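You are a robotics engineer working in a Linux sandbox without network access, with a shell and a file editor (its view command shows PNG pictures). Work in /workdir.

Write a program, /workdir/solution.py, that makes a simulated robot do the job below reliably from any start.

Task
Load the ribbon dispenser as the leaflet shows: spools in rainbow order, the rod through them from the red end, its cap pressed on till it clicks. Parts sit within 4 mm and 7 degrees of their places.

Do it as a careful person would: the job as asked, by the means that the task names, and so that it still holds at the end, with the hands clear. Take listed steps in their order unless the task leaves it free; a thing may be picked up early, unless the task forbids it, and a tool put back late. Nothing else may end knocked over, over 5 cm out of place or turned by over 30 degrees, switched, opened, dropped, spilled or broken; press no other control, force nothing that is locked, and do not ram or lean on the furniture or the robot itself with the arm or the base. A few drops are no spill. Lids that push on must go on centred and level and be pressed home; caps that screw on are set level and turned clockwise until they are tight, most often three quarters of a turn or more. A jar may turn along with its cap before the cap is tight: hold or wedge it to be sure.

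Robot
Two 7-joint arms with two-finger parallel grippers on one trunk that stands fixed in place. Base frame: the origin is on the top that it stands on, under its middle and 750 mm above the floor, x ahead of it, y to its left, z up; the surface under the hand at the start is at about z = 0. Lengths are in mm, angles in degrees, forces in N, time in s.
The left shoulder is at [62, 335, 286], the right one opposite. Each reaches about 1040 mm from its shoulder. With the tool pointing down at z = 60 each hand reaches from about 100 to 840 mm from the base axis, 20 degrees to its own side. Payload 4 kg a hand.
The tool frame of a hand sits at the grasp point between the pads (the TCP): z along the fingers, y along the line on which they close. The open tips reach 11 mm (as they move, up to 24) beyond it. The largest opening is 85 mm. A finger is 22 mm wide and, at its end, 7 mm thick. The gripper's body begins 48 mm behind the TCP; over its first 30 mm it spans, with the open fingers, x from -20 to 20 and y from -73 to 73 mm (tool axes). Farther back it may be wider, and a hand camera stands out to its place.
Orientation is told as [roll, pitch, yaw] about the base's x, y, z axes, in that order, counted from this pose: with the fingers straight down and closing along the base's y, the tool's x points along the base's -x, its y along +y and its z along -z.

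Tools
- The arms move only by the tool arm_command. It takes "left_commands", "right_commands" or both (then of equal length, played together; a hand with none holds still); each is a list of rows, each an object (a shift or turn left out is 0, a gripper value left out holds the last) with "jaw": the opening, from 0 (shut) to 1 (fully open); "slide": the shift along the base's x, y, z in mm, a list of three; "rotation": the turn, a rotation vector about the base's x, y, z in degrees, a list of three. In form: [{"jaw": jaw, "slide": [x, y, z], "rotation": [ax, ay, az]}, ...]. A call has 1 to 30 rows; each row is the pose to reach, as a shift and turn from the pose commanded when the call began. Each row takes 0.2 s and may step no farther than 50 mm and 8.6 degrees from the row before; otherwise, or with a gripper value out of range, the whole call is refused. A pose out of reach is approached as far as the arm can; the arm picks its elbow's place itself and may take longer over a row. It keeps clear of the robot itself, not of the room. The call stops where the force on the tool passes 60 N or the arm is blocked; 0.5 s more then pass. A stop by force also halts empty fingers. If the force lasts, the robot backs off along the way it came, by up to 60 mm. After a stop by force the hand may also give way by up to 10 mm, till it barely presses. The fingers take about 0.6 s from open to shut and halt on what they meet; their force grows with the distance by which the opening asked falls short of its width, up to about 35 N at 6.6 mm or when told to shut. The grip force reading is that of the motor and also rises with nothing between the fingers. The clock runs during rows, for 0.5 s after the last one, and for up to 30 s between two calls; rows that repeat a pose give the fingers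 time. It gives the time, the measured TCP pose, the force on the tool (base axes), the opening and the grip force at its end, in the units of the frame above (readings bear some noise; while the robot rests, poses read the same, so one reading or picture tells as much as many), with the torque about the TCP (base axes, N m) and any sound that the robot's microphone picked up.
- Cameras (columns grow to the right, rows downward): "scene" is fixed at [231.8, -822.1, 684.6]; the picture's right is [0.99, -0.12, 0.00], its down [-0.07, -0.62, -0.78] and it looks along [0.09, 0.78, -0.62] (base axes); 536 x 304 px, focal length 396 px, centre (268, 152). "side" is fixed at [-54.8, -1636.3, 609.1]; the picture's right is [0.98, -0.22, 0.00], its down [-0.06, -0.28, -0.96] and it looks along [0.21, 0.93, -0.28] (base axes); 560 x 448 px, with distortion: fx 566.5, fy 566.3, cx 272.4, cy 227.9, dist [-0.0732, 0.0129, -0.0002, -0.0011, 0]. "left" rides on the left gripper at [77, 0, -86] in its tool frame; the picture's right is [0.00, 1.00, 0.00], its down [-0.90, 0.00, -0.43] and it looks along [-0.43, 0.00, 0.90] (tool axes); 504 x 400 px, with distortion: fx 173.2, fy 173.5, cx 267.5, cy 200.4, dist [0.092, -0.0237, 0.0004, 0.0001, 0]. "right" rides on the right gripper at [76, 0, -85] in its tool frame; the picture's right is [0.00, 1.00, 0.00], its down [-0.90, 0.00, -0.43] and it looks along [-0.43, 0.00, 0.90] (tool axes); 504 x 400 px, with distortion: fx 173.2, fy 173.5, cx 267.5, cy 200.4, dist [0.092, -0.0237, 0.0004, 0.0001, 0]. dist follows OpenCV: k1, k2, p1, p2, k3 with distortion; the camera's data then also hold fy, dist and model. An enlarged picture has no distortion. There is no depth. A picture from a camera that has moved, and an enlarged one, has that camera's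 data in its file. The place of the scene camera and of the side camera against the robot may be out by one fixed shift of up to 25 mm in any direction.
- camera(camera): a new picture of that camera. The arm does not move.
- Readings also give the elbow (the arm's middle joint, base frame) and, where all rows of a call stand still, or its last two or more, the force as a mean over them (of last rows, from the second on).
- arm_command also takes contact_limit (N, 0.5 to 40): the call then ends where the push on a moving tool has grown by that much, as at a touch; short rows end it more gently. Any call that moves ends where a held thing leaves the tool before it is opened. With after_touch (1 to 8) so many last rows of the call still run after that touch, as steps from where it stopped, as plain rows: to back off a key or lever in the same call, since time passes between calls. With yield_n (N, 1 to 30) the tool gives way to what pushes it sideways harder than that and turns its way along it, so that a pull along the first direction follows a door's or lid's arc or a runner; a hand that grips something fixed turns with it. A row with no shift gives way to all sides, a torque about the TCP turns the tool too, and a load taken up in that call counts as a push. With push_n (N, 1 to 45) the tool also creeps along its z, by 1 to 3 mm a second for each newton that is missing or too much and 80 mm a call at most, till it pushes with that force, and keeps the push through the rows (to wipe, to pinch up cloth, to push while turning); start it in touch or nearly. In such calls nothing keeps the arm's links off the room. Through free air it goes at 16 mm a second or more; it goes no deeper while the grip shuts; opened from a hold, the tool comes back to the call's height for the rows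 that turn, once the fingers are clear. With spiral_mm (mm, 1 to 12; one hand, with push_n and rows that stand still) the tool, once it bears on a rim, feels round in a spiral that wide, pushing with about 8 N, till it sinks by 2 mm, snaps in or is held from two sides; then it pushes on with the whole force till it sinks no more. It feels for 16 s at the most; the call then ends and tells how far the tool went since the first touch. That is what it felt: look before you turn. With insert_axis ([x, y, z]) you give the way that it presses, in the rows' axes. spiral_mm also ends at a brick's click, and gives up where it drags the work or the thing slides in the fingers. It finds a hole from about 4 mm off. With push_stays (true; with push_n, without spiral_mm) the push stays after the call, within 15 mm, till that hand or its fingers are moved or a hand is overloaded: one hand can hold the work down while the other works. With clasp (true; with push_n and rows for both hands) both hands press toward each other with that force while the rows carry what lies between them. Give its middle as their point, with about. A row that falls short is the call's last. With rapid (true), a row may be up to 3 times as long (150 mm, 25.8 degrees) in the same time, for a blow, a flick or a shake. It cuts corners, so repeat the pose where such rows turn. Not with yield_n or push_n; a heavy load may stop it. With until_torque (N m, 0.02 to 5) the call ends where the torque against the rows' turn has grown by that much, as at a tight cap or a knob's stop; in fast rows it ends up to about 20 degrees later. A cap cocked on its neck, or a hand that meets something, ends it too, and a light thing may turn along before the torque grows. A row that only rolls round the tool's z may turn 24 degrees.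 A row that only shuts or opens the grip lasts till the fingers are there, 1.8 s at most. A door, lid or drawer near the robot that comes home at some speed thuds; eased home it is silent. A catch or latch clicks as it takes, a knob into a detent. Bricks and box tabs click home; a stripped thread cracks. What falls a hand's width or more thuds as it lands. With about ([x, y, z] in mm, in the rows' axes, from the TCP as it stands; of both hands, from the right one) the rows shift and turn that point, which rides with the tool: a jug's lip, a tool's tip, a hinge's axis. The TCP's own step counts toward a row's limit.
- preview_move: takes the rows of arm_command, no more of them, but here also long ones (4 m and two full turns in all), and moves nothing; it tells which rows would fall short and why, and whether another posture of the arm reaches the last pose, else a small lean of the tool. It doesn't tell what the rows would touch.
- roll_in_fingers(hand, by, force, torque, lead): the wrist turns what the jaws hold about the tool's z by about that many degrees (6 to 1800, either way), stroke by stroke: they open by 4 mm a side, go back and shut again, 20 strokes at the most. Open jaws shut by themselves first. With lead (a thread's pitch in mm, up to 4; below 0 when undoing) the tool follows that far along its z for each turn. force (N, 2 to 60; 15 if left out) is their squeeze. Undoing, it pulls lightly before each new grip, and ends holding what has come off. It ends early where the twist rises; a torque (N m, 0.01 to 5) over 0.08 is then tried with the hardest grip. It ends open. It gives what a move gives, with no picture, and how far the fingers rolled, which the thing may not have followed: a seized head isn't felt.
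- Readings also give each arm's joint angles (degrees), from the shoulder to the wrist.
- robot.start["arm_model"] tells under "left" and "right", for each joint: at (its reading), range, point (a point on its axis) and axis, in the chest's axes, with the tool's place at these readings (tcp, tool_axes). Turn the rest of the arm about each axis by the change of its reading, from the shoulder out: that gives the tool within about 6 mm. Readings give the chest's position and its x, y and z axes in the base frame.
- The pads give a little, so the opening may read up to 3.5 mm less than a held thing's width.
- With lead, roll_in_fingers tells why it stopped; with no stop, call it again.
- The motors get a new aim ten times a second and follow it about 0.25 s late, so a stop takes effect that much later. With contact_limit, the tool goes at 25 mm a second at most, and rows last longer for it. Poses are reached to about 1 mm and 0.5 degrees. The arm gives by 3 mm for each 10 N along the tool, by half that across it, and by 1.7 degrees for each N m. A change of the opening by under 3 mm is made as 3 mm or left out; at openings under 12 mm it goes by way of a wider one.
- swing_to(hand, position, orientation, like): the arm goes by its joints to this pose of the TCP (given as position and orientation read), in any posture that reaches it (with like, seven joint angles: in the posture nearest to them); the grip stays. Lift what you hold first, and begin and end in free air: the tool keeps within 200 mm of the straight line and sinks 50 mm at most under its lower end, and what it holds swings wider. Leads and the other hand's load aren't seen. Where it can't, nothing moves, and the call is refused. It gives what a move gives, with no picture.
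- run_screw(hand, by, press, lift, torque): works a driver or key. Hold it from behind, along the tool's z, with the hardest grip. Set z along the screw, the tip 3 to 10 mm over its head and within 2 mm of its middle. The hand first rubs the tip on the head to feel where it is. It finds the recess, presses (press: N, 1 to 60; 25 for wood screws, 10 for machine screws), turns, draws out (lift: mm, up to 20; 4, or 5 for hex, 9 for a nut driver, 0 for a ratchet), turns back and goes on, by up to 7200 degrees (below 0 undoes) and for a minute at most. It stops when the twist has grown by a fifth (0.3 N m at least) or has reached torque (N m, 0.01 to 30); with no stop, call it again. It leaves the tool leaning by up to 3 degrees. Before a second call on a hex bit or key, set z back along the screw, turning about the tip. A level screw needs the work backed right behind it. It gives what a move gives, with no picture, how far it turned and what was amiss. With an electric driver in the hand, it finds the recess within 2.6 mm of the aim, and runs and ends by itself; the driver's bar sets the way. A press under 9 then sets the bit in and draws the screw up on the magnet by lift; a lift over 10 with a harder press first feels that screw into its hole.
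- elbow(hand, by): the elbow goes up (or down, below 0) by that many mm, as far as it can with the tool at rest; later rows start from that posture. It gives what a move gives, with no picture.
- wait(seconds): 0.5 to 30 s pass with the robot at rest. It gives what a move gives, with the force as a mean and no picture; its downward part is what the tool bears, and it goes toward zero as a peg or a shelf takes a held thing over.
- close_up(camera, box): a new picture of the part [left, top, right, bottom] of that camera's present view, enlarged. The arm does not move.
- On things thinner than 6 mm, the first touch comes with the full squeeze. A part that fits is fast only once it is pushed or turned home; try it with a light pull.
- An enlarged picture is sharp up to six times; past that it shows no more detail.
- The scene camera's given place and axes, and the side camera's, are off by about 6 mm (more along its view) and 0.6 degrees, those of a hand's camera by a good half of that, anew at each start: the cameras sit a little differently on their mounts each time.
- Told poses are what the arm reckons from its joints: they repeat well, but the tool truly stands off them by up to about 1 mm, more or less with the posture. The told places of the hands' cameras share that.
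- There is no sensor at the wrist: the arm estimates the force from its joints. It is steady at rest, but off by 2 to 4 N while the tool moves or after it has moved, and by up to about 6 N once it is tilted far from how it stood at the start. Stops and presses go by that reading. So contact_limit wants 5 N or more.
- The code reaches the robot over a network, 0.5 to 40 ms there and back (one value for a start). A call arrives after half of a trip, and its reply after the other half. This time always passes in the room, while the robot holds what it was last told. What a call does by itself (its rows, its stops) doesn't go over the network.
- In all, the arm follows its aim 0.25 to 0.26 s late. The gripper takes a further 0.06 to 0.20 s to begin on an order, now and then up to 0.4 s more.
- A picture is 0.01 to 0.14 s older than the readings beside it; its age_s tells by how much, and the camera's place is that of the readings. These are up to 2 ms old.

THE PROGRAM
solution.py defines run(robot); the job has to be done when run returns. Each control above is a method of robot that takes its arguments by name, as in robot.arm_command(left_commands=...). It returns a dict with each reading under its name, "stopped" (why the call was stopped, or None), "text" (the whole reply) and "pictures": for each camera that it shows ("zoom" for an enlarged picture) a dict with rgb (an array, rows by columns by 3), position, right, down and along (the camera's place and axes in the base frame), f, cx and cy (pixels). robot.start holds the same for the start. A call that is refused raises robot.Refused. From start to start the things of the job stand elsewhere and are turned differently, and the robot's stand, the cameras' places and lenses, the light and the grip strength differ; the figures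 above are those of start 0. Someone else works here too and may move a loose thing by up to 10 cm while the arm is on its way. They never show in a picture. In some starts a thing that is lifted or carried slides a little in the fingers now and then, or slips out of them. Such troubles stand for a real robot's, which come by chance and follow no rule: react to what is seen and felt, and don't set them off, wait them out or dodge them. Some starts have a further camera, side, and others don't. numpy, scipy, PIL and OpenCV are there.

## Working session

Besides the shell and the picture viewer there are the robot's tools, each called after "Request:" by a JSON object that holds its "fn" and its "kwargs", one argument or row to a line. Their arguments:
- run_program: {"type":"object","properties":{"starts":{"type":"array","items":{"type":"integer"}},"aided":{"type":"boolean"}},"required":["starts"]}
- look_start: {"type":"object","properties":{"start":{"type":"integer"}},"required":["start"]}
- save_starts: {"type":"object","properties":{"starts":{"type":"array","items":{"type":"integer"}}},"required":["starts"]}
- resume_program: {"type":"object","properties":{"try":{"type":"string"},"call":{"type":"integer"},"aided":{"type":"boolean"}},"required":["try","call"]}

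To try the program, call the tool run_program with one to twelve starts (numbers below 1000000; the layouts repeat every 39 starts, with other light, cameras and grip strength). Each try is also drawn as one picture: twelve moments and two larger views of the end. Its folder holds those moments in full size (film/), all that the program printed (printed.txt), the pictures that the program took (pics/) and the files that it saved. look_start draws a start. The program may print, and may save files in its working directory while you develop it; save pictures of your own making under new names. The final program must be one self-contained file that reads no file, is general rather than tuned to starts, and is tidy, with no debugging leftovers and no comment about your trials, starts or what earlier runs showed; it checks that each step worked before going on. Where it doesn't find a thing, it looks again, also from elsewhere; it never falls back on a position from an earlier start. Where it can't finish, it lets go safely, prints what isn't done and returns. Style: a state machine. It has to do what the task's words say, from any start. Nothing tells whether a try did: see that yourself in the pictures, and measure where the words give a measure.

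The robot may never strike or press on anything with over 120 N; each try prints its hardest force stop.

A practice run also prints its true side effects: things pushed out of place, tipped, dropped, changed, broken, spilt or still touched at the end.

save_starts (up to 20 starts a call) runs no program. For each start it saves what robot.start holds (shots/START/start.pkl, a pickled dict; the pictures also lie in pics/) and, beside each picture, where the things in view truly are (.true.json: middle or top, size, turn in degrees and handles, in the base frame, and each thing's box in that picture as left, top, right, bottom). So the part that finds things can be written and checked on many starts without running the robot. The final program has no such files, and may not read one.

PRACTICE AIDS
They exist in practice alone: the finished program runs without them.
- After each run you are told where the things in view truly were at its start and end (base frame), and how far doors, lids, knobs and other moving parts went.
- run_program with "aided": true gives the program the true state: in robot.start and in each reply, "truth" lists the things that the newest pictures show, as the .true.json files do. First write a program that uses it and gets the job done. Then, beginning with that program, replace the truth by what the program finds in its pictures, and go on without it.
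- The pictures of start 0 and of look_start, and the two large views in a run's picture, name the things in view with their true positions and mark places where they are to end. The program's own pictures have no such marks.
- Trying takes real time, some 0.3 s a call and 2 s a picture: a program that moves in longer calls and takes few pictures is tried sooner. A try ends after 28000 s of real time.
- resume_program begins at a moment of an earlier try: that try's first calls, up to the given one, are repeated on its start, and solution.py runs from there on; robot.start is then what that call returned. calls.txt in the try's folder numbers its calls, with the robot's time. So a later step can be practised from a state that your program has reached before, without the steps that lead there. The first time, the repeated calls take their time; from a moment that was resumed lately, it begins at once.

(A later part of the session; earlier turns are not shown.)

```bash
cd /workdir && cat src/h_job.py
```

```text
# ---------------------------------------------------------- the state machine

def snapped(heard):
    return "snap" in heard or "click" in heard


class Job:
    """Each state does one step, checks that it worked, and returns the next state."""
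    # How often a state may be visited for one part, if more than twelve times.
    PATIENCE = {"decide": 300, "review": 60, "search": 40, "recover": 20, "arrange": 20, "fetch": 20}

    def __init__(self, robot):
        self.robot, self.room = robot, Room()
        self.arms = Arm(robot, "left"), Arm(robot, "right")
        self.arms[0].other, self.arms[1].other = self.arms[::-1]
        self.tactics = Tactics(self.room, self.arms)
        self.planner = self.tactics.planner
        self.eyes = Eyes(robot, self.room, self.arms, self.planner)
        self.part, self.visits = STEPS[0], Counter()
        self.inspected = set()  # the parts that have been checked in the dispenser as a whole
        self.suspects = []      # the things that a hand may have met
        self.regrip = False     # whether the held part is to be laid down and taken anew
        self.stuck = False      # whether the dispenser has proved to stand badly for this part
        self.carryings = []     # the options for moving it

    def run(self):
        state = self.survey
        while state:
            name = state.__name__
            self.visits[name, self.part] += 1
            if self.visits[name, self.part] > self.PATIENCE.get(name, 12):
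                state = self.give_up
            try:
                state = state()
            except (Setback, self.robot.Refused) as trouble:
                print(f"{name} ({self.part}): {trouble}")
                if name in ("seat", "aim", "thread", "brace", "press"):
                    self.visits["failure", self.part] += 1
                    self.regrip = self.visits["failure", self.part] % 2 == 0
                if isinstance(trouble, Bump):
                    self.note_bump(min(self.arms, key=lambda arm: arm.pose[2, 3]).pose)
                state = self.untangle if isinstance(trouble, NoWay) else self.recover

    @property
    def holder(self):
        return next((arm for arm in self.arms if arm.load), None)

    @property
    def dispenser(self):
        return self.room.things["dispenser"].pose

    def missing(self):
        held = self.holder and self.holder.load.name
        return [name for name in ("dispenser", *STEPS)
                if not self.room.knows(name) and name != held]

    def unchecked(self):
        """The fitted spools, and the cap, that have yet to be seen at their homes."""
        return [name for name in self.room.fitted if name not in {"rod", *self.inspected}]

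    def note_bump(self, tool):
        self.room.mishaps.append(tool)
        gaps = {thing.name: thing.distances(tool[None, :3, 3])[0]
                for thing in self.room.others("leaflet", "rod rest", *self.room.fitted)}
        self.suspects = [name for name in sorted(gaps, key=gaps.get) if gaps[name] < 200]

    def awkward(self, options):
        """Whether the held part had better be laid down and taken anew."""
        return not options or (options[0].cost > HARD and not self.visits["set_down", self.part])

    def short_of_home(self, arm, left):
        """The pose of the tool that holds the rod or the cap in line, with so far left to go."""
        name = arm.load.name
        home = self.room.home(name)
        back = home[:3, 2] if name == "cap" else -home[:3, 2]
        return tool_for(arm.pose, arm.load, shifted(home, left * back))

    # Looking and deciding

    def survey(self):
        """Looks over the table from several sides, which also calibrates both cameras."""
        for arm in self.arms:
            self.eyes.notice(self.eyes.first[arm.name])
        for arm in self.arms:
            for ahead, aside in ((450, 0.7), (220, 0.4), (420, 0.0)):
                spot = np.array([[ahead, aside * arm.chain.shoulder[1], 0]])
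                views = self.eyes.views([arm], spot, sight_lines((0, 20, 35)), (360, 300))
                with suppress(Setback):
                    self.eyes.look_from(views)
        return self.decide

    def decide(self):
        self.part = next((name for name in STEPS if name not in self.room.fitted), None)
        holder = self.holder
        if self.missing():
            return self.search
        if self.suspects:
            return self.review
        if self.eyes.label_votes < 1.5 and not self.room.fitted:
            return self.find_label
        if holder and (holder.load.name != self.part or self.regrip):
            return self.set_down
        if self.part in ("rod", None) and not holder and self.unchecked():
            return self.inspect
        if self.part is None:
            return self.finish
        if self.part in RAINBOW and "rod" in self.room.fitted:
            return self.give_up
        if not holder:
            return self.arrange
        if self.part == "rod":
            return self.aim if self.room.travel_left(holder.carried) is None else self.thread
        return self.brace if self.part == "cap" else self.seat

    def search(self):
        """Looks for what is missing, beginning where it was last seen."""
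        name = self.missing()[0]
        near = self.room.things[name].position * (1, 1, 0) if name in self.room.things else 330 * X
        if not self.eyes.explore(near):
            self.eyes.lose(name)
            raise Setback(f"not found: {', '.join(self.missing())}")
        return self.decide

    def find_label(self):
        """Looks at a side of the dispenser; its label tells which end is the red one."""
        views = []
        for side in (-1, 1):
            face = placed(self.dispenser, lattice((-35, 35), (side * (SIDE_OUTSIDE + 1),), (17,)))
            lines = [line for line in sight_lines((35, 50), 16)
                     if -side * line @ self.dispenser[:3, 1] > 0.45]
            clear = self.eyes.views(self.arms, face, lines, (240, 320), self.room.others())
            views += dearer(clear, side)
        self.eyes.look_from(best_first(views))
        return self.decide

    def inspect(self):
        """Checks that the fitted parts are at their homes, if it can be from the side."""
        unchecked = self.unchecked()
        tops = np.array([self.room.home(name)[:3, 3] + (25 if name in RAINBOW else 13) * Z
                         for name in unchecked])
        views = self.eyes.views(self.arms, tops, sight_lines((0, 20, 38), 12), (200, 260),
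                                [self.room.things["dispenser"]])
        views = looking_along(views, tops.mean(axis=0), self.dispenser[:3, 1])
        _, picture = self.eyes.look_from(views)
        if "dispenser" in self.eyes.confirmed:
            self.eyes.refer(picture)
            self.inspected |= {name for name in unchecked if self.check_home(picture, name)}
        return self.decide

    def check_home(self, picture, name):
        """Tells whether a part is at its home, and notes it as loose if it is seen not to be."""
        if "rod" not in self.room.fitted and self.eyes.rides_high(picture, name):
            self.room.put(name, shifted(self.room.home(name), PERCH * Z))
            return False
        at_home = self.eyes.at_home(picture, name)
        if at_home is False:
            self.eyes.lose(name)
        return at_home

    def sight_dispenser(self, arm):
        """Finds the dispenser anew, if need be with the hand drawn back a little."""
        self.eyes.look(arm)
        back = 65 * unit((arm.pose @ arm.mount)[:3, 1] * (1, 1, 0)) + 30 * Z
        if "dispenser" not in self.eyes.confirmed and self.room.knows("dispenser"):
            if self.planner.errands(arm, [route_by(arm.pose, 0, back)], arm.other.body()[0]):
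                arm.move(shifted(arm.pose, back))
                self.eyes.look(arm)
        if "dispenser" not in self.eyes.confirmed:
            self.eyes.lose("dispenser")
            raise Setback("the dispenser is not in sight")

    def measure_beside(self, arm, stretch):
        """Measures a load against a stretch of the dispenser, in one enlarged picture."""
        self.check_grip(arm)
        part = lattice(np.clip(stretch, -END_OUTSIDE, END_OUTSIDE), (-40, 40), (0, 57))
        points = np.vstack([placed(self.dispenser, part),
                            placed(arm.carried.pose, arm.load.shape.corners)])
        self.eyes.measure_load(arm, self.eyes.refer(self.eyes.close_up(arm, points)))

    # Taking and leaving

    def close_on(self, option):
        """From above a thing, finds it anew and grips it; tells whether it was still there."""
        arm, load = option.arm, option.route.load
        name, planned = load.name, option.route.poses[1]
        arm.set_gap(width_of(load) + OPEN_BY)
        picture = self.eyes.look(arm)
        if name in self.eyes.confirmed and self.eyes.moves[name] > 1:
            self.eyes.examine(arm, name)
        lodged = self.room.lodged(name)
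        if not lodged and name not in self.eyes.confirmed:
            self.eyes.lose(name)
        if not self.room.knows(name) or (lodged and not self.room.knows("dispenser")):
            return False
        if lodged and "dispenser" not in self.eyes.confirmed:
            self.eyes.refer(picture)
        tool = tool_for(planned, load, self.room.things[name].pose)
        shift, twist = difference(planned, tool)
        route = route_by(tool, HOVER * upward(tool), 0)
        things = self.room.others(name, *(self.room.fitted if name == "dispenser" else ()))
        if (np.linalg.norm(shift) > 20 or np.linalg.norm(twist) > 12
                or not self.planner.options(arm, [route], jaws(load, OPEN_BY), things)):
            return False
        arm.move(shifted(tool, 35 * upward(tool)))
        arm.move(tool, contact_limit=10)
        arm.set_gap(0)
        if abs(arm.gap - width_of(load)) > 3.5:
            self.eyes.lose(name)
            raise Setback(f"the fingers closed to {arm.gap:.0f} mm")
        return True

    def check_grip(self, arm):
        """Gives a load up for lost if the fingers no longer hold it."""
        name = arm.load.name
        if abs(arm.gap - width_of(arm.load)) > 5:
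            self.room.put(name, arm.carried.pose)
            self.eyes.lose(name)
            self.eyes.album.clear()
            arm.load = None
            raise Setback("it has slipped out of the fingers")

    def let_go(self, arm, wider=OPEN_BY):
        """Opens the fingers, notes where their load stays, and lifts the hand away."""
        if arm.load:
            self.room.put(arm.load.name, arm.carried.pose)
        arm.load = arm.claim = None
        arm.set_gap(max(arm.gap, 24) + wider)
        arm.move(shifted(arm.pose, 25 * upward(arm.pose)),
                 shifted(arm.pose, HOVER * upward(arm.pose)))

    def fetch(self):
        self.regrip = False
        option = self.planner.reach(self.tactics.fetchings(self.part))
        if self.close_on(option):
            arm = option.arm
            arm.load = option.route.load
            self.room.remove(self.part)
            if self.part != "rod" or self.room.travel_left(arm.carried) is None:
                arm.move(shifted(arm.pose, HOVER * Z))
                self.check_grip(arm)
        return self.decide

    def lay_down(self, options):
        option = self.planner.reach(options)
        arm, name = option.arm, option.arm.load.name
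        self.check_grip(arm)
        pose = option.route.poses[1] @ option.route.load.pose
        picture = self.eyes.look(arm)
        if name != "rod":
            with suppress(Setback):
                self.eyes.measure_load(arm, picture)
        tool = tool_for(arm.pose, arm.load, pose)
        arm.move(shifted(tool, 30 * Z))
        arm.glide(shifted(tool, -2 * Z), contact_limit=8)
        self.let_go(arm)
        self.room.put(name, shifted(pose, -placed(pose, SHAPES[name].corners)[:, 2].min() * Z))

    def set_down(self):
        """Lays a part down so that it can be taken by the other hand or in another way."""
        self.lay_down(self.tactics.set_downs(self.holder))
        self.stuck = self.visits["set_down", self.part] % 2 == 0
        return self.decide

    def arrange(self):
        """Decides whether the dispenser stands well for the steps that are due."""
        steps = ("rod", "cap") if self.part == "rod" else (self.part,)
        effort = np.inf if self.stuck else self.tactics.effort(self.dispenser, steps)
        self.carryings = self.tactics.relocations(steps, effort - 6) if effort > HARD else []
        self.stuck = False
        return self.relocate if self.carryings else self.fetch

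    def relocate(self):
        """Carries the dispenser to where the arms can work on it."""
        option = self.planner.reach(self.carryings)
        arm, load = option.arm, option.route.load
        swept = placed_balls(stops_along([option.route], 60)[0] @ load.pose, DISPENSER.filling)
        self.planner.make_way(arm.other, swept.reshape(-1, 4) + (0, 0, 30, 30))
        if self.close_on(option):
            *_, above, down, _ = option.route.poses
            way = Route([arm.pose, shifted(arm.pose, above[:3, 3] - down[:3, 3]), above], 0, load)
            for pose in stops_along([way], 80)[0, 1:]:
                if abs(arm.gap - width_of(load)) < 5:
                    arm.move(pose, step=15)
                    self.room.put("dispenser", arm.pose @ load.pose)
            arm.glide(shifted(arm.pose, down[:3, 3] - above[:3, 3]), contact_limit=8)
            self.room.put("dispenser", aimed((arm.pose @ load.pose)[:3, 3] * (1, 1, 0), Z,
                                             self.dispenser[:3, 0]))
            self.let_go(arm)
            self.eyes.look(arm)
            self.inspected = set()
        return self.decide

    # The spools

    def seat(self):
        """Lowers a spool into its slot; where it touches down early, tries a little aside."""
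        arm, name = self.holder, self.part
        options = self.tactics.seatings(arm, arm.load)
        if self.awkward(options):
            return self.set_down
        above, slot = self.planner.reach(options).route.poses[0], HOMES[name][0, 3]
        for inward in (0, 2, -2, 4, -4):
            self.sight_dispenser(arm)
            self.measure_beside(arm, (slot - 45, slot + 45))
            tool = tool_for(above, arm.load, self.room.home(name))
            if (distance(above, shifted(tool, HOVER * Z)) > 20
                    or angle(above[:3, 2], tool[:3, 2]) > 10
                    or self.tactics.release_rise(tool, arm.load) > HIGHEST_RISE + 0.5):
                return self.decide
            if self.lower(arm, shifted(tool, -inward * np.sign(slot) * self.dispenser[:3, 0])):
                return self.release
        raise Setback("the spool does not go down into its slot")

    def lower(self, arm, tool):
        """Tells whether a spool went down untouched; if it did not, it is lifted out again."""
        rise = self.tactics.release_rise(tool, arm.load)
        if rise > HIGHEST_RISE + 1:
            return False
        goal = shifted(tool, rise * Z)
        arm.move(shifted(goal, (arm.pose[2, 3] - goal[2, 3]) * Z))
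        touched = arm.glide(goal, contact_limit=8)["stopped"] or distance(arm.pose, goal) > 3
        self.check_grip(arm)
        if touched:
            arm.move(shifted(tool, HOVER * Z))
        return not touched

    def release(self):
        """Lets a spool down into its slot, and looks whether it has arrived."""
        arm, name = self.holder, self.part
        self.let_go(arm, LOOSEN_BY)
        self.room.fit(name, HOMES[name])
        picture = self.eyes.look(arm)
        if "dispenser" in self.eyes.confirmed:
            self.check_home(self.eyes.refer(picture), name)
        return self.decide

    # The rod

    def claim_rod_way(self, arm):
        """Keeps the other arm out of the space that this one needs to bring the rod home."""
        home = tool_for(arm.pose, arm.load, self.room.home("rod"))
        postures = [arm.posture[None]]
        for pose in stops_along([Route([arm.pose, home], 0, None)], 50)[0]:
            postures.append(arm.chain.follow(postures[-1], pose[None])[0])
        arm.claim = arm.body(np.vstack(postures)).reshape(-1, 4)

    def aim(self):
        """Brings the rod's tip before the first hole, as measured by the other hand's camera."""
        arm = self.holder
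        options = self.tactics.threadings(arm, arm.load)
        if self.awkward(options):
            return self.set_down
        self.planner.reach(options)
        self.check_grip(arm)
        self.claim_rod_way(arm)
        before, pictures, wanted = self.dispenser, [], Z
        points = np.vstack([placed(arm.carried.pose, [(ROD_TIP - 70) * Z, ROD_TIP * Z]),
                            placed(before, lattice((-END_OUTSIDE, 0), (0,), (65,)))])
        for _ in range(2):
            views = self.eyes.views([arm.other], points, sight_lines((0, 20, 40, 55), 12),
                                    (220, 290))
            self.eyes.look_from(looking_along(views, points[1], wanted))
            if "dispenser" not in self.eyes.confirmed or distance(before, self.dispenser) > 20:
                arm.claim = None
                return self.decide
            pictures.append(self.eyes.refer(self.eyes.close_up(arm.other, points, 45)))
            wanted = unit(np.cross(pictures[0].eye - points[1], arm.carried.axis))
        self.eyes.measure_held_rod(arm, pictures)
        tool = self.short_of_home(arm, ROD_TRAVEL)
        arm.move(shifted(tool, 20 * Z), tool)
        expected, load = arm.carried, arm.load
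        picture = self.eyes.close_up(arm.other, points, 45)
        self.eyes.measure_held_rod(arm, [self.eyes.refer(picture)])
        tips = [placed(rod.pose, [ROD_TIP * Z])[0] for rod in (expected, arm.carried)]
        if abs((tips[1] - tips[0]) @ unit(np.cross(tips[0] - picture.eye, expected.axis))) > 4:
            raise Setback("the rod has shifted in the fingers")
        arm.load = load
        return self.thread

    def thread(self):
        """Pushes the rod home in stages; the dispenser slides along if the tip is caught.

        The knob is kept a little high: on the first hole's edge, a low one would lever the tip up.
        """
        arm, catches = self.holder, 0
        left = self.room.travel_left(arm.carried) or ROD_TRAVEL
        while left > 0:
            before, stage = self.dispenser, next(stage for stage in ROD_STAGES if stage < left)
            rise = (1.3 + 1.2 * catches) * min((ROD_TRAVEL - stage) / 160, 1)
            goal = shifted(self.short_of_home(arm, stage), rise * Z)
            arm.glide(goal, contact_limit=12)
            self.check_grip(arm)
            self.eyes.look(arm.other)
            pushed = local(before, self.dispenser[:3, 3])[0]
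            seen = self.room.knows("dispenser")
            if seen and distance(arm.pose, goal) < 6 and (pushed < 5 or stage < 0):
                left = stage
                continue
            catches, left = catches + 1, (self.room.travel_left(arm.carried) or ROD_TRAVEL) + 15
            if catches > 3 or left > ROD_STAGES[0] or not seen:
                arm.move(self.short_of_home(arm, ROD_TRAVEL), contact_limit=12)
                self.inspected = set()
                raise Setback("the rod's tip was caught")
            arm.move(self.short_of_home(arm, left), contact_limit=12)
        self.let_go(arm)
        self.room.fit("rod", HOMES["rod"])
        return self.decide

    # The cap

    def brace(self):
        """Takes hold of the knob, so that the rod stays when the cap is pressed on."""
        pairs = self.tactics.cappings(self.holder, self.holder.load)
        if self.awkward([presses[0] for presses, _ in pairs]):
            return self.set_down
        presses, brace = pairs[(self.visits["brace", "cap"] - 1) % len(pairs)]
        self.planner.reach_both(presses, [brace])
        self.check_grip(self.holder)
        if not self.close_on(brace):
            raise Setback("the knob is not where it was")
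        slack = max(self.room.travel_left(self.room.things["rod"]), 0)
        brace.arm.move(shifted(brace.arm.pose, slack * self.dispenser[:3, 0]))
        self.room.fit("rod", HOMES["rod"])
        return self.press

    def press(self):
        """Presses the cap onto the rod's tip until the microphone hears it snap."""
        arm = self.holder
        self.sight_dispenser(arm)
        before = self.short_of_home(arm, CAP_TRAVEL + 8)
        arm.move(shifted(before, 40 * Z), before)
        self.measure_beside(arm, (60, END_OUTSIDE))
        arm.move(self.short_of_home(arm, 18))
        idle, inward, heard = arm.force, -self.dispenser[:3, 0], ""
        for push in (26, 6, 6, 5, 5, 5):
            reply = arm.glide(shifted(arm.pose, push * inward), step=2, contact_limit=35)
            heard += str(reply.get("heard"))
            if snapped(heard) or (idle - arm.force) @ inward > 34:
                break
        for _ in range(2):
            arm.glide(shifted(arm.pose, GIVE * ((arm.force - idle) @ inward) * inward), step=4)
        if not snapped(heard):
            self.draw_cap_off(arm)
        self.let_go(arm)
        self.let_go(arm.other)
        self.room.fit("cap", HOMES["cap"])
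        self.inspected = set()
        return self.decide

    def draw_cap_off(self, arm):
        """Tries an unheard cap with a light pull, and starts afresh unless it holds."""
        start = arm.pose
        arm.glide(self.short_of_home(arm, CAP_TRAVEL), step=2, contact_limit=9)
        if distance(arm.pose, start) > 16:
            raise Setback("the cap has not snapped on")
        arm.glide(start, step=4)

    # Trouble and the end

    def recover(self):
        """Frees the hands from whatever they were at, so that the next try starts afresh."""
        for arm in self.arms:
            arm.claim = None
            if arm.load:
                with suppress(Setback):
                    self.check_grip(arm)
            if arm.pose[2, 3] < 90:
                if arm.load and not (arm.load.name == "rod" and self.room.travel_left(arm.carried)):
                    arm.glide(shifted(arm.pose, HOVER * Z))
                else:
                    self.let_go(arm)
        return self.decide

    def untangle(self):
        """Takes the arms apart and looks round, which may show more of the ground to be free."""
        self.recover()
        self.planner.part_arms()
        for arm in self.arms:
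            self.eyes.look(arm)
        self.stuck = self.visits["untangle", self.part] % 4 == 0
        loose = self.part not in (None, *self.room.fitted) and self.room.knows(self.part)
        return self.study if loose else self.decide

    def review(self):
        """Looks at the things round the place of a bump, since one of them may have been moved."""
        name, *self.suspects = self.suspects
        with suppress(NoWay):
            self.eyes.look_at(name, (210, 280))
            self.suspects = [other for other in self.suspects if other not in self.eyes.confirmed]
        return self.decide

    def study(self):
        """Takes a close look at a part that cannot be taken as it seems to lie."""
        with suppress(NoWay):
            arm = self.eyes.look_at(self.part, (150, 220))
            if self.part in self.eyes.confirmed - {"rod"}:
                self.eyes.examine(arm, self.part)
        return self.decide

    def give_up(self):
        with suppress(Setback, self.robot.Refused):
            self.recover()
            if self.holder:
                self.lay_down(self.tactics.set_downs(self.holder, for_good=True))
        print("Not done:", ", ".join(name for name in STEPS if name not in self.room.fitted))

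    def finish(self):
        print("Done: the spools are in rainbow order, the rod is through them and its cap is on.")


def run(robot):
    Job(robot).run()
```

```bash
cd /workdir && cat src/e_planner.py
```

```text
# ------------------------------------------------------------------ the room

class Room:
    """The things found so far, and the ground that was seen to be bare table.

    Where no bare table was seen, something unknown stands: a low thing if the patch
    is small, else one of any height.
    """
    CELL, CORNER, CELLS, LOW = 10.0, np.array([-400.0, -1000.0]), (170, 190), 170.0

    def __init__(self):
        self.things = {}
        self.lost = set()  # things that are no longer where they were last seen
        self.fitted = {}   # the poses, in the dispenser's frame, of the parts that sit in it
        self.stood = [np.zeros(3)]  # places where things have stood, so surely on the table
        self.mishaps = []  # the tool's poses at which a step has gone wrong
        self.spots = grid(self.CORNER, self.CELLS, self.CELL)
        self.bare = np.zeros(self.CELLS, bool)
        self.margins = np.zeros((*self.CELLS, 2), np.float32)

    def others(self, *names):
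        return [thing for name, thing in self.things.items()
                if name not in names and name not in self.lost]

    def knows(self, name):
        return name in self.things and name not in self.lost

    def home(self, name):
        return self.things["dispenser"].pose @ HOMES[name]

    def put(self, name, pose):
        """Notes where a thing is; what sits in the dispenser moves along with it."""
        if name not in self.things:
            self.stood.append(pose[:3, 3])
        self.things[name] = Thing(name, pose)
        self.lost.discard(name)
        self.fitted.pop(name, None)
        if name == "dispenser":
            self.things.update({part: Thing(part, pose @ seat)
                                for part, seat in self.fitted.items()})

    def fit(self, name, seat):
        self.put(name, self.things["dispenser"].pose @ seat)
        self.fitted[name] = seat

    def lose(self, name):
        self.lost.add(name)
        self.fitted.pop(name, None)

    def travel_left(self, rod):
        """How far a rod has yet to go, if its tip is in the dispenser; else None."""
        if "dispenser" not in self.things:
            return None
        knob, tip = local(self.things["dispenser"].pose, placed(rod.pose, [0 * Z, ROD_TIP * Z]))
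        in_line = np.hypot(tip[1], tip[2] - HOLE_HEIGHT) < 9
        threaded = in_line and tip[0] > max(-END_OUTSIDE, knob[0])
        return HOMES["rod"][0, 3] - knob[0] if threaded else None

    def lodged(self, name):
        """Whether a part sticks in the dispenser, so that it is where the dispenser is."""
        if name == "rod":
            return self.travel_left(self.things[name]) is not None
        return name in RAINBOW and distance(self.things[name].pose, self.home(name)) < 2 * PERCH

    def wariness(self, tool):
        """The cost of bringing a hand to where, and as, a step has gone wrong before."""
        changes = [np.linalg.norm(difference(mishap, tool), axis=1) for mishap in self.mishaps]
        return sum(12 * np.exp(-shift / 150 - twist / 25) for shift, twist in changes)

    def imagined(self):
        """A copy in which things can be moved for planning."""
        room = copy(self)
        room.things, room.lost, room.fitted = dict(self.things), set(self.lost), dict(self.fitted)
        return room

    def remove(self, name):
        self.things.pop(name, None)
        self.fitted.pop(name, None)

    def overhang(self, spots):
        """How far spots lie outside the ground that is surely table."""
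        return beyond_hull(np.array(self.stood), spots)

    def clear(self, cells):
        """Notes cells as free of anything unknown."""
        self.bare |= cells
        free = ndimage.binary_opening(self.bare, np.ones((3, 3)))
        for thing in self.things.values():
            free |= thing.distances(self.spots + 8 * Z) < (10 if thing.name == "leaflet" else 25)
        patches = ndimage.label(~ndimage.binary_closing(free, np.ones((3, 3))))[0]
        areas = np.bincount(patches.ravel())[patches]
        for level, largest in enumerate((12, 250)):
            free = (patches == 0) | (areas <= largest)
            self.margins[..., level] = self.CELL * (ndimage.distance_transform_edt(free)
                                                    - ndimage.distance_transform_edt(~free))

    def margin(self, points):
        """How far points lie from low unknown things, and from tall ones."""
        cells = (points[..., :2] - self.CORNER) / self.CELL
        return np.moveaxis(lookup(self.margins, cells[..., ::-1]), -1, 0)

    def unknown_gaps(self, centres, radii):
        low, tall = self.margin(centres)
        return np.minimum(np.maximum(low, centres[..., 2] - self.LOW), tall) - radii - 5

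    def gaps(self, sets, things, robot_balls):
        """For each set of balls, its gaps to the table, the unknown, the robot and each thing."""
        centres, radii = sets[..., :3], sets[..., 3]
        padded = np.dstack([centres, radii + radii.clip(None, 12)])
        gaps = [(centres[..., 2] - radii).min(axis=1),
                self.unknown_gaps(centres, radii).min(axis=1),
                ball_gaps(padded, robot_balls)]
        for thing in things:
            corners = placed(thing.pose, thing.shape.corners)
            near = centres[..., 2] - radii < corners[:, 2].max() + 50
            spread = radii[near][:, None] + 50
            near[near] = np.all((centres[near] > corners.min(axis=0) - spread)
                                & (centres[near] < corners.max(axis=0) + spread), axis=1)
            each = np.full(radii.shape, 50.0)
            each[near] = thing.distances(centres[near]) - radii[near]
            gaps.append(each.min(axis=1))
        return np.column_stack(gaps)


# ------------------------------------------------------------------ planning

# A route is a few tool poses that are joined by straight moves, with the load that
# it is meant for. An option holds an arm's postures for the first and the last pose.
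Route = namedtuple("Route", "poses cost load")
Option = namedtuple("Option", "cost arm route posture last")


def route_by(pose, *shifts, cost=0.0, load=None):
    """The route through a pose shifted in each of these ways, or to the pose alone."""
    return Route([shifted(pose, shift) for shift in shifts or (0,)], cost, load)


def travel(start, end):
    """The cost of going from one posture to another."""
    return np.abs(end - start).max(axis=-1) / 70


def best_first(options):
    return sorted(options,
                  key=lambda option: option.cost + travel(option.arm.posture, option.posture))


def dearer(options, extra):
    return [option._replace(cost=option.cost + extra) for option in options]


def stops_along(routes, spacing):
    """The same number of poses along each route, about that far apart."""
    keys = np.array([route.poses for route in routes]).swapaxes(0, 1)
    stops = [keys[0]]
    for a, b in zip(keys, keys[1:]):
        shift = b[:, :3, 3] - a[:, :3, 3]
        rotation = Rotation.from_matrix(b[:, :3, :3] @ a[:, :3, :3].swapaxes(1, 2))
        twist = rotation.as_rotvec(degrees=True)
        count = int(np.linalg.norm(np.hstack([shift, 3 * twist]), axis=1).max() / spacing) + 1
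        stops += [make_pose(a[:, :3, 3] + shift * share, turn(twist * share) @ a[:, :3, :3])
                  for share in (np.arange(count) + 1) / count]
    return np.stack(stops, axis=1)


class Planner:
    """Chooses postures for routes, and leads the arms there without touching anything."""
    BERTHS = 22.0, 9.0  # how far a path keeps from things: by choice, and at the least

    def __init__(self, room, arms):
        self.room, self.arms, self.rng = room, arms, np.random.default_rng(0)
        self.trodden = {arm: arm.posture[None] for arm in arms}  # postures on the latest paths

    @staticmethod
    def robot_around(arm, other_balls=None):
        """The balls of the robot that an arm has to keep clear of."""
        parts = MAST, arm.other.chain.column, arm.other.claim, other_balls
        return np.vstack([part for part in parts if part is not None])

    def options(self, arm, routes, filling, things, other_balls=None):
        """The routes that a hand of this filling can go, each in its best postures, best first."""
        if not routes:
            return []
        around = self.robot_around(arm, other_balls)
        hands = placed_balls(stops_along(routes, 14), filling)
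        gaps = self.room.gaps(hands.reshape(len(routes), -1, 4), things,
                              np.vstack([around, arm.chain.column]))
        costs = ([route.cost + self.room.wariness(route.poses[0]) for route in routes]
                 + 3 * np.exp(-gaps[:, 1:3] / 30).sum(axis=1)
                 + 4 * np.exp(-gaps[:, 3:].clip(-9) / 6).sum(axis=1))
        free = np.flatnonzero(gaps.min(axis=1) > 0.3)
        if not len(free):
            return []
        stops = stops_along([routes[i] for i in free], 60)
        index, swivel, postures = arm.chain.solve(stops[:, 0])
        strain, first = np.zeros(len(index)), None
        for k in range(stops.shape[1]):
            if not len(index):
                return []
            postures, fine = arm.chain.follow(postures, stops[index, k])
            first = postures if first is None else first
            leeway = arm.chain.leeway(postures)
            links = arm.chain.link_balls(arm.chain.forward(postures)[1])
            gaps = self.room.gaps(links, things, around).clip(-9)
            straight = np.abs(postures[:, 1::2])
            behind_mast = ((links[..., 0] < 0) & (np.abs(links[..., 1]) < 40)).any(axis=1)
            strain = np.maximum(strain, 4 * np.exp(-leeway.clip(0) / 10).sum(axis=1)
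                                + 3 * np.exp(-straight / 12).sum(axis=1) + 30 * behind_mast
                                + 3 * np.exp(-gaps[:, :3] / 30).sum(axis=1))
            fine &= (leeway.min(axis=1) > 7) & (gaps.min(axis=1) > 5) & (straight[:, 1] > 15)
            index, swivel, postures, first, strain = (
                part[fine] for part in (index, swivel, postures, first, strain))
        total = costs[free[index]] + strain + (swivel / 45) ** 2
        return [Option(total[i], arm, routes[free[index[i]]], first[i], postures[i])
                for i in np.argsort(total + travel(arm.posture, first))[:40]]

    def hazard(self, arm, tools):
        """How badly an arm's load might fall from these poses: from high up, or off the table."""
        if not arm.load:
            return np.zeros(len(tools))
        places = placed(tools @ arm.load.pose, arm.load.shape.corners).mean(axis=1)
        return (self.room.overhang(places) - 40).clip(0) + 0.3 * (places[:, 2] - 220).clip(0)

    def errands(self, arm, routes, other_balls=None):
        """Options for an arm just as it is, with whatever it holds."""
        if arm.load and routes:
            hazards = self.hazard(arm, np.array([route.poses[-1] for route in routes]))
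            routes = [route._replace(cost=route.cost + 8 + hazard / 6)
                      for route, hazard in zip(routes, hazards)]
        return self.options(arm, routes, arm.filling(), self.room.others(), other_balls)

    def gaps(self, arm, postures, around):
        """The gaps of a whole arm in each posture, the last one to the arm itself."""
        body = arm.body(postures)
        upper, hand = body[:, :5], body[:, 14:]
        apart = np.linalg.norm(upper[:, :, None, :3] - hand[:, None, :, :3], axis=3)
        own = (apart - hand[:, None, :, 3] - LINK_RADIUS).min(axis=(1, 2))
        own = np.minimum(own, ball_gaps(body[:, 7:], arm.chain.column))
        return np.column_stack([self.room.gaps(body, self.room.others(), around), own])

    @staticmethod
    def between(start, end):
        return np.linspace(start, end, int(np.abs(end - start).max() / 2.5) + 3)

    def waypoints(self, arm, ends):
        """Postures that a path may lead through: above either end, strewn between, or trodden."""
        poses = arm.chain.forward(ends)[0]
        points, raised = [], ends
        for rise in range(50, 251, 50):
            raised, fine = arm.chain.follow(raised, shifted(poses, rise * Z))
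            points.append(raised[fine])
        anchors = np.vstack([ends, *points])
        picks = anchors[self.rng.integers(len(anchors), size=(2, 240))]
        share = self.rng.uniform(size=(240, 7))
        noise = self.rng.normal(size=(240, 7)) * self.rng.uniform(3, 40, (240, 1))
        strewn = picks[0] * share + picks[1] * (1 - share) + noise
        points = np.vstack([*points, strewn, self.trodden[arm]])
        return points[(arm.chain.leeway(points).min(axis=1) > 9) & (points[:, 3] > 20)]

    def path(self, arm, goal, around):
        """Postures that lead to the goal by straight lines of the joints, or None."""
        paths = (self.path_with(berth, arm, goal, around) for berth in self.BERTHS)
        return next((path for path in paths if path is not None), None)

    def path_with(self, berth, arm, goal, around):
        """The shortest way over the waypoints; only the lines that it would use are checked."""
        ends = np.array([arm.posture, goal])
        end_gaps, end_tools = self.gaps(arm, ends, around), arm.chain.forward(ends)[0]
        end_hazard = self.hazard(arm, end_tools).max()

        def tolls(postures):
            """Infinite where the arm is too near to something, and nearer than at the ends."""
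            tools = arm.chain.forward(postures)[0]
            away = cdist(tools[:, :3, 3], end_tools[:, :3, 3])
            needed = (end_gaps - 4 + 0.12 * away[..., None]).min(axis=1).clip(None, berth)
            free = np.all(self.gaps(arm, postures, around) >= needed, axis=1)
            return np.where(free, (self.hazard(arm, tools) - end_hazard).clip(0), np.inf)

        if end_gaps[1, 2] < 0:
            return None
        if tolls(self.between(*ends)).max() < 25:
            return ends
        points = np.vstack([ends, self.waypoints(arm, ends)])
        point_tolls = np.append([0, 0], tolls(points[2:]))
        points, point_tolls = points[point_tolls < np.inf], point_tolls[point_tolls < np.inf]
        extra = point_tolls + 0.1 * (arm.chain.forward(points)[0][:, 2, 3] - 250).clip(0)
        lengths = (cdist(points, points, "chebyshev") + 0.3 * cdist(points, points) + 25
                   + extra + extra[:, None])
        checked, best, least = set(), None, np.inf
        for _ in range(250):
            reached, before = dijkstra(lengths, indices=1, return_predecessors=True)
            if reached[0] > least - 20 or before[0] < 0:
                break
            chain = [0]
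            while chain[-1] != 1:
                chain.append(before[chain[-1]])
            for a, b in zip(chain, chain[1:]):
                if (a, b) not in checked:
                    checked |= {(a, b), (b, a)}
                    toll = 2 * tolls(self.between(points[a], points[b])).max()
                    lengths[a, b] = lengths[b, a] = lengths[a, b] + toll
                if np.isinf(lengths[a, b]):
                    break
            length = lengths[chain[:-1], chain[1:]].sum()
            if length < least:
                best, least = points[chain], length
        if best is not None:
            self.trodden[arm] = np.vstack([self.trodden[arm][-40:], best[1:-1]])
        return best

    def swing(self, arm, start, end):
        """Swings along one line of a path; in parts, if the tool would stray or the arm refuses."""
        places = arm.chain.forward(self.between(start, end))[0][:, :3, 3]
        stray = np.linalg.norm(places - np.linspace(places[0], places[-1], len(places)), axis=1)
        short = np.abs(end - start).max() < 20
        if short or (stray.max() < 130 and places[:, 2].min() > places[[0, -1], 2].min() - 25):
            try:
                reply = arm.swing(end)
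            except arm.robot.Refused:
                reply = arm.glide(arm.chain.forward(end[None])[0][0]) if short else None
            if reply:
                if reply["stopped"]:
                    raise Setback(reply["stopped"])
                return
        self.swing(arm, start, (start + end) / 2)
        self.swing(arm, (start + end) / 2, end)

    def lead(self, arm, goal):
        """Leads an arm to a posture around the other arm; tells whether there was a way."""
        path = self.path(arm, goal, self.robot_around(arm, arm.other.body()[0]))
        for start, end in zip(path, path[1:]) if path is not None else ():
            if np.abs(end - start).max() > 0.5:
                self.swing(arm, start, end)
        return path is not None

    def make_way(self, arm, swept):
        """Takes an arm out of the space that the other one is about to sweep."""
        if arm.claim is not None or ball_gaps(arm.body(), swept)[0] > 50:
            return
        foot, routes = arm.chain.shoulder * (1, 1, 0), []
        for out, (reach, height, lean), roll in product(
                circle(1, 0, 18), ((300, 200, 0), (300, 330, 0), (220, 280, -0.4), (420, 330, 0)),
                (-90, 0, 90)):
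            pose = aimed(foot + out * reach + height * Z, out * lean - Z, turn(roll * Z) @ out)
            routes.append(route_by(pose, cost=angle(out, X + 0.6 * unit(foot)) / 20))
        for rest in self.errands(arm, routes, swept)[::4]:
            if self.lead(arm, rest.posture):
                return

    def shared_space(self):
        """The balls of the space over the dispenser, where an idle arm would fence the other in."""
        space = balls(lattice((-120, 0, 120), (0,), (80, 200)), 90)
        return [placed_balls(thing.pose, space) for thing in self.room.others()
                if thing.name == "dispenser"]

    def part_arms(self):
        """Takes the arms out of the shared space and well away from each other."""
        for arm in self.arms * 2:
            self.make_way(arm, np.vstack([arm.other.body()[0] + (0, 0, 0, 60),
                                          *self.shared_space()]))

    def reach(self, options):
        """Leads an arm to the start of the best option that it can get to, and returns that."""
        tried = []
        for option in options:
            arm = option.arm
            if len(tried) == 8:
                break
            if any(arm is old.arm and travel(old.posture, option.posture) < 0.4 for old in tried):
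                continue
            tried.append(option)
            path = self.path(arm, option.posture, self.robot_around(arm))
            if path is None:
                continue
            path = [*path, option.last]
            postures = np.vstack([self.between(a, b)[::-3] for a, b in zip(path, path[1:])])
            swept = arm.body(postures).reshape(-1, 4)
            for space in (self.shared_space(), []):
                self.make_way(arm.other, np.vstack([swept[swept[:, 3] > 14], *space]))
            if self.lead(arm, option.posture):
                return option
        raise NoWay("no arm has a free way there")

    def reach_both(self, first, second):
        """Leads each arm to one of its options, in an order that fences neither of them in."""
        for order in ((first, second), (second, first)):
            for arm in self.arms:
                arm.claim = None
            with suppress(NoWay):
                for options in order:
                    arm = self.reach(options).arm
                    arm.claim = arm.body()[0]
                return
        raise NoWay("the arms are in each other's way")
```

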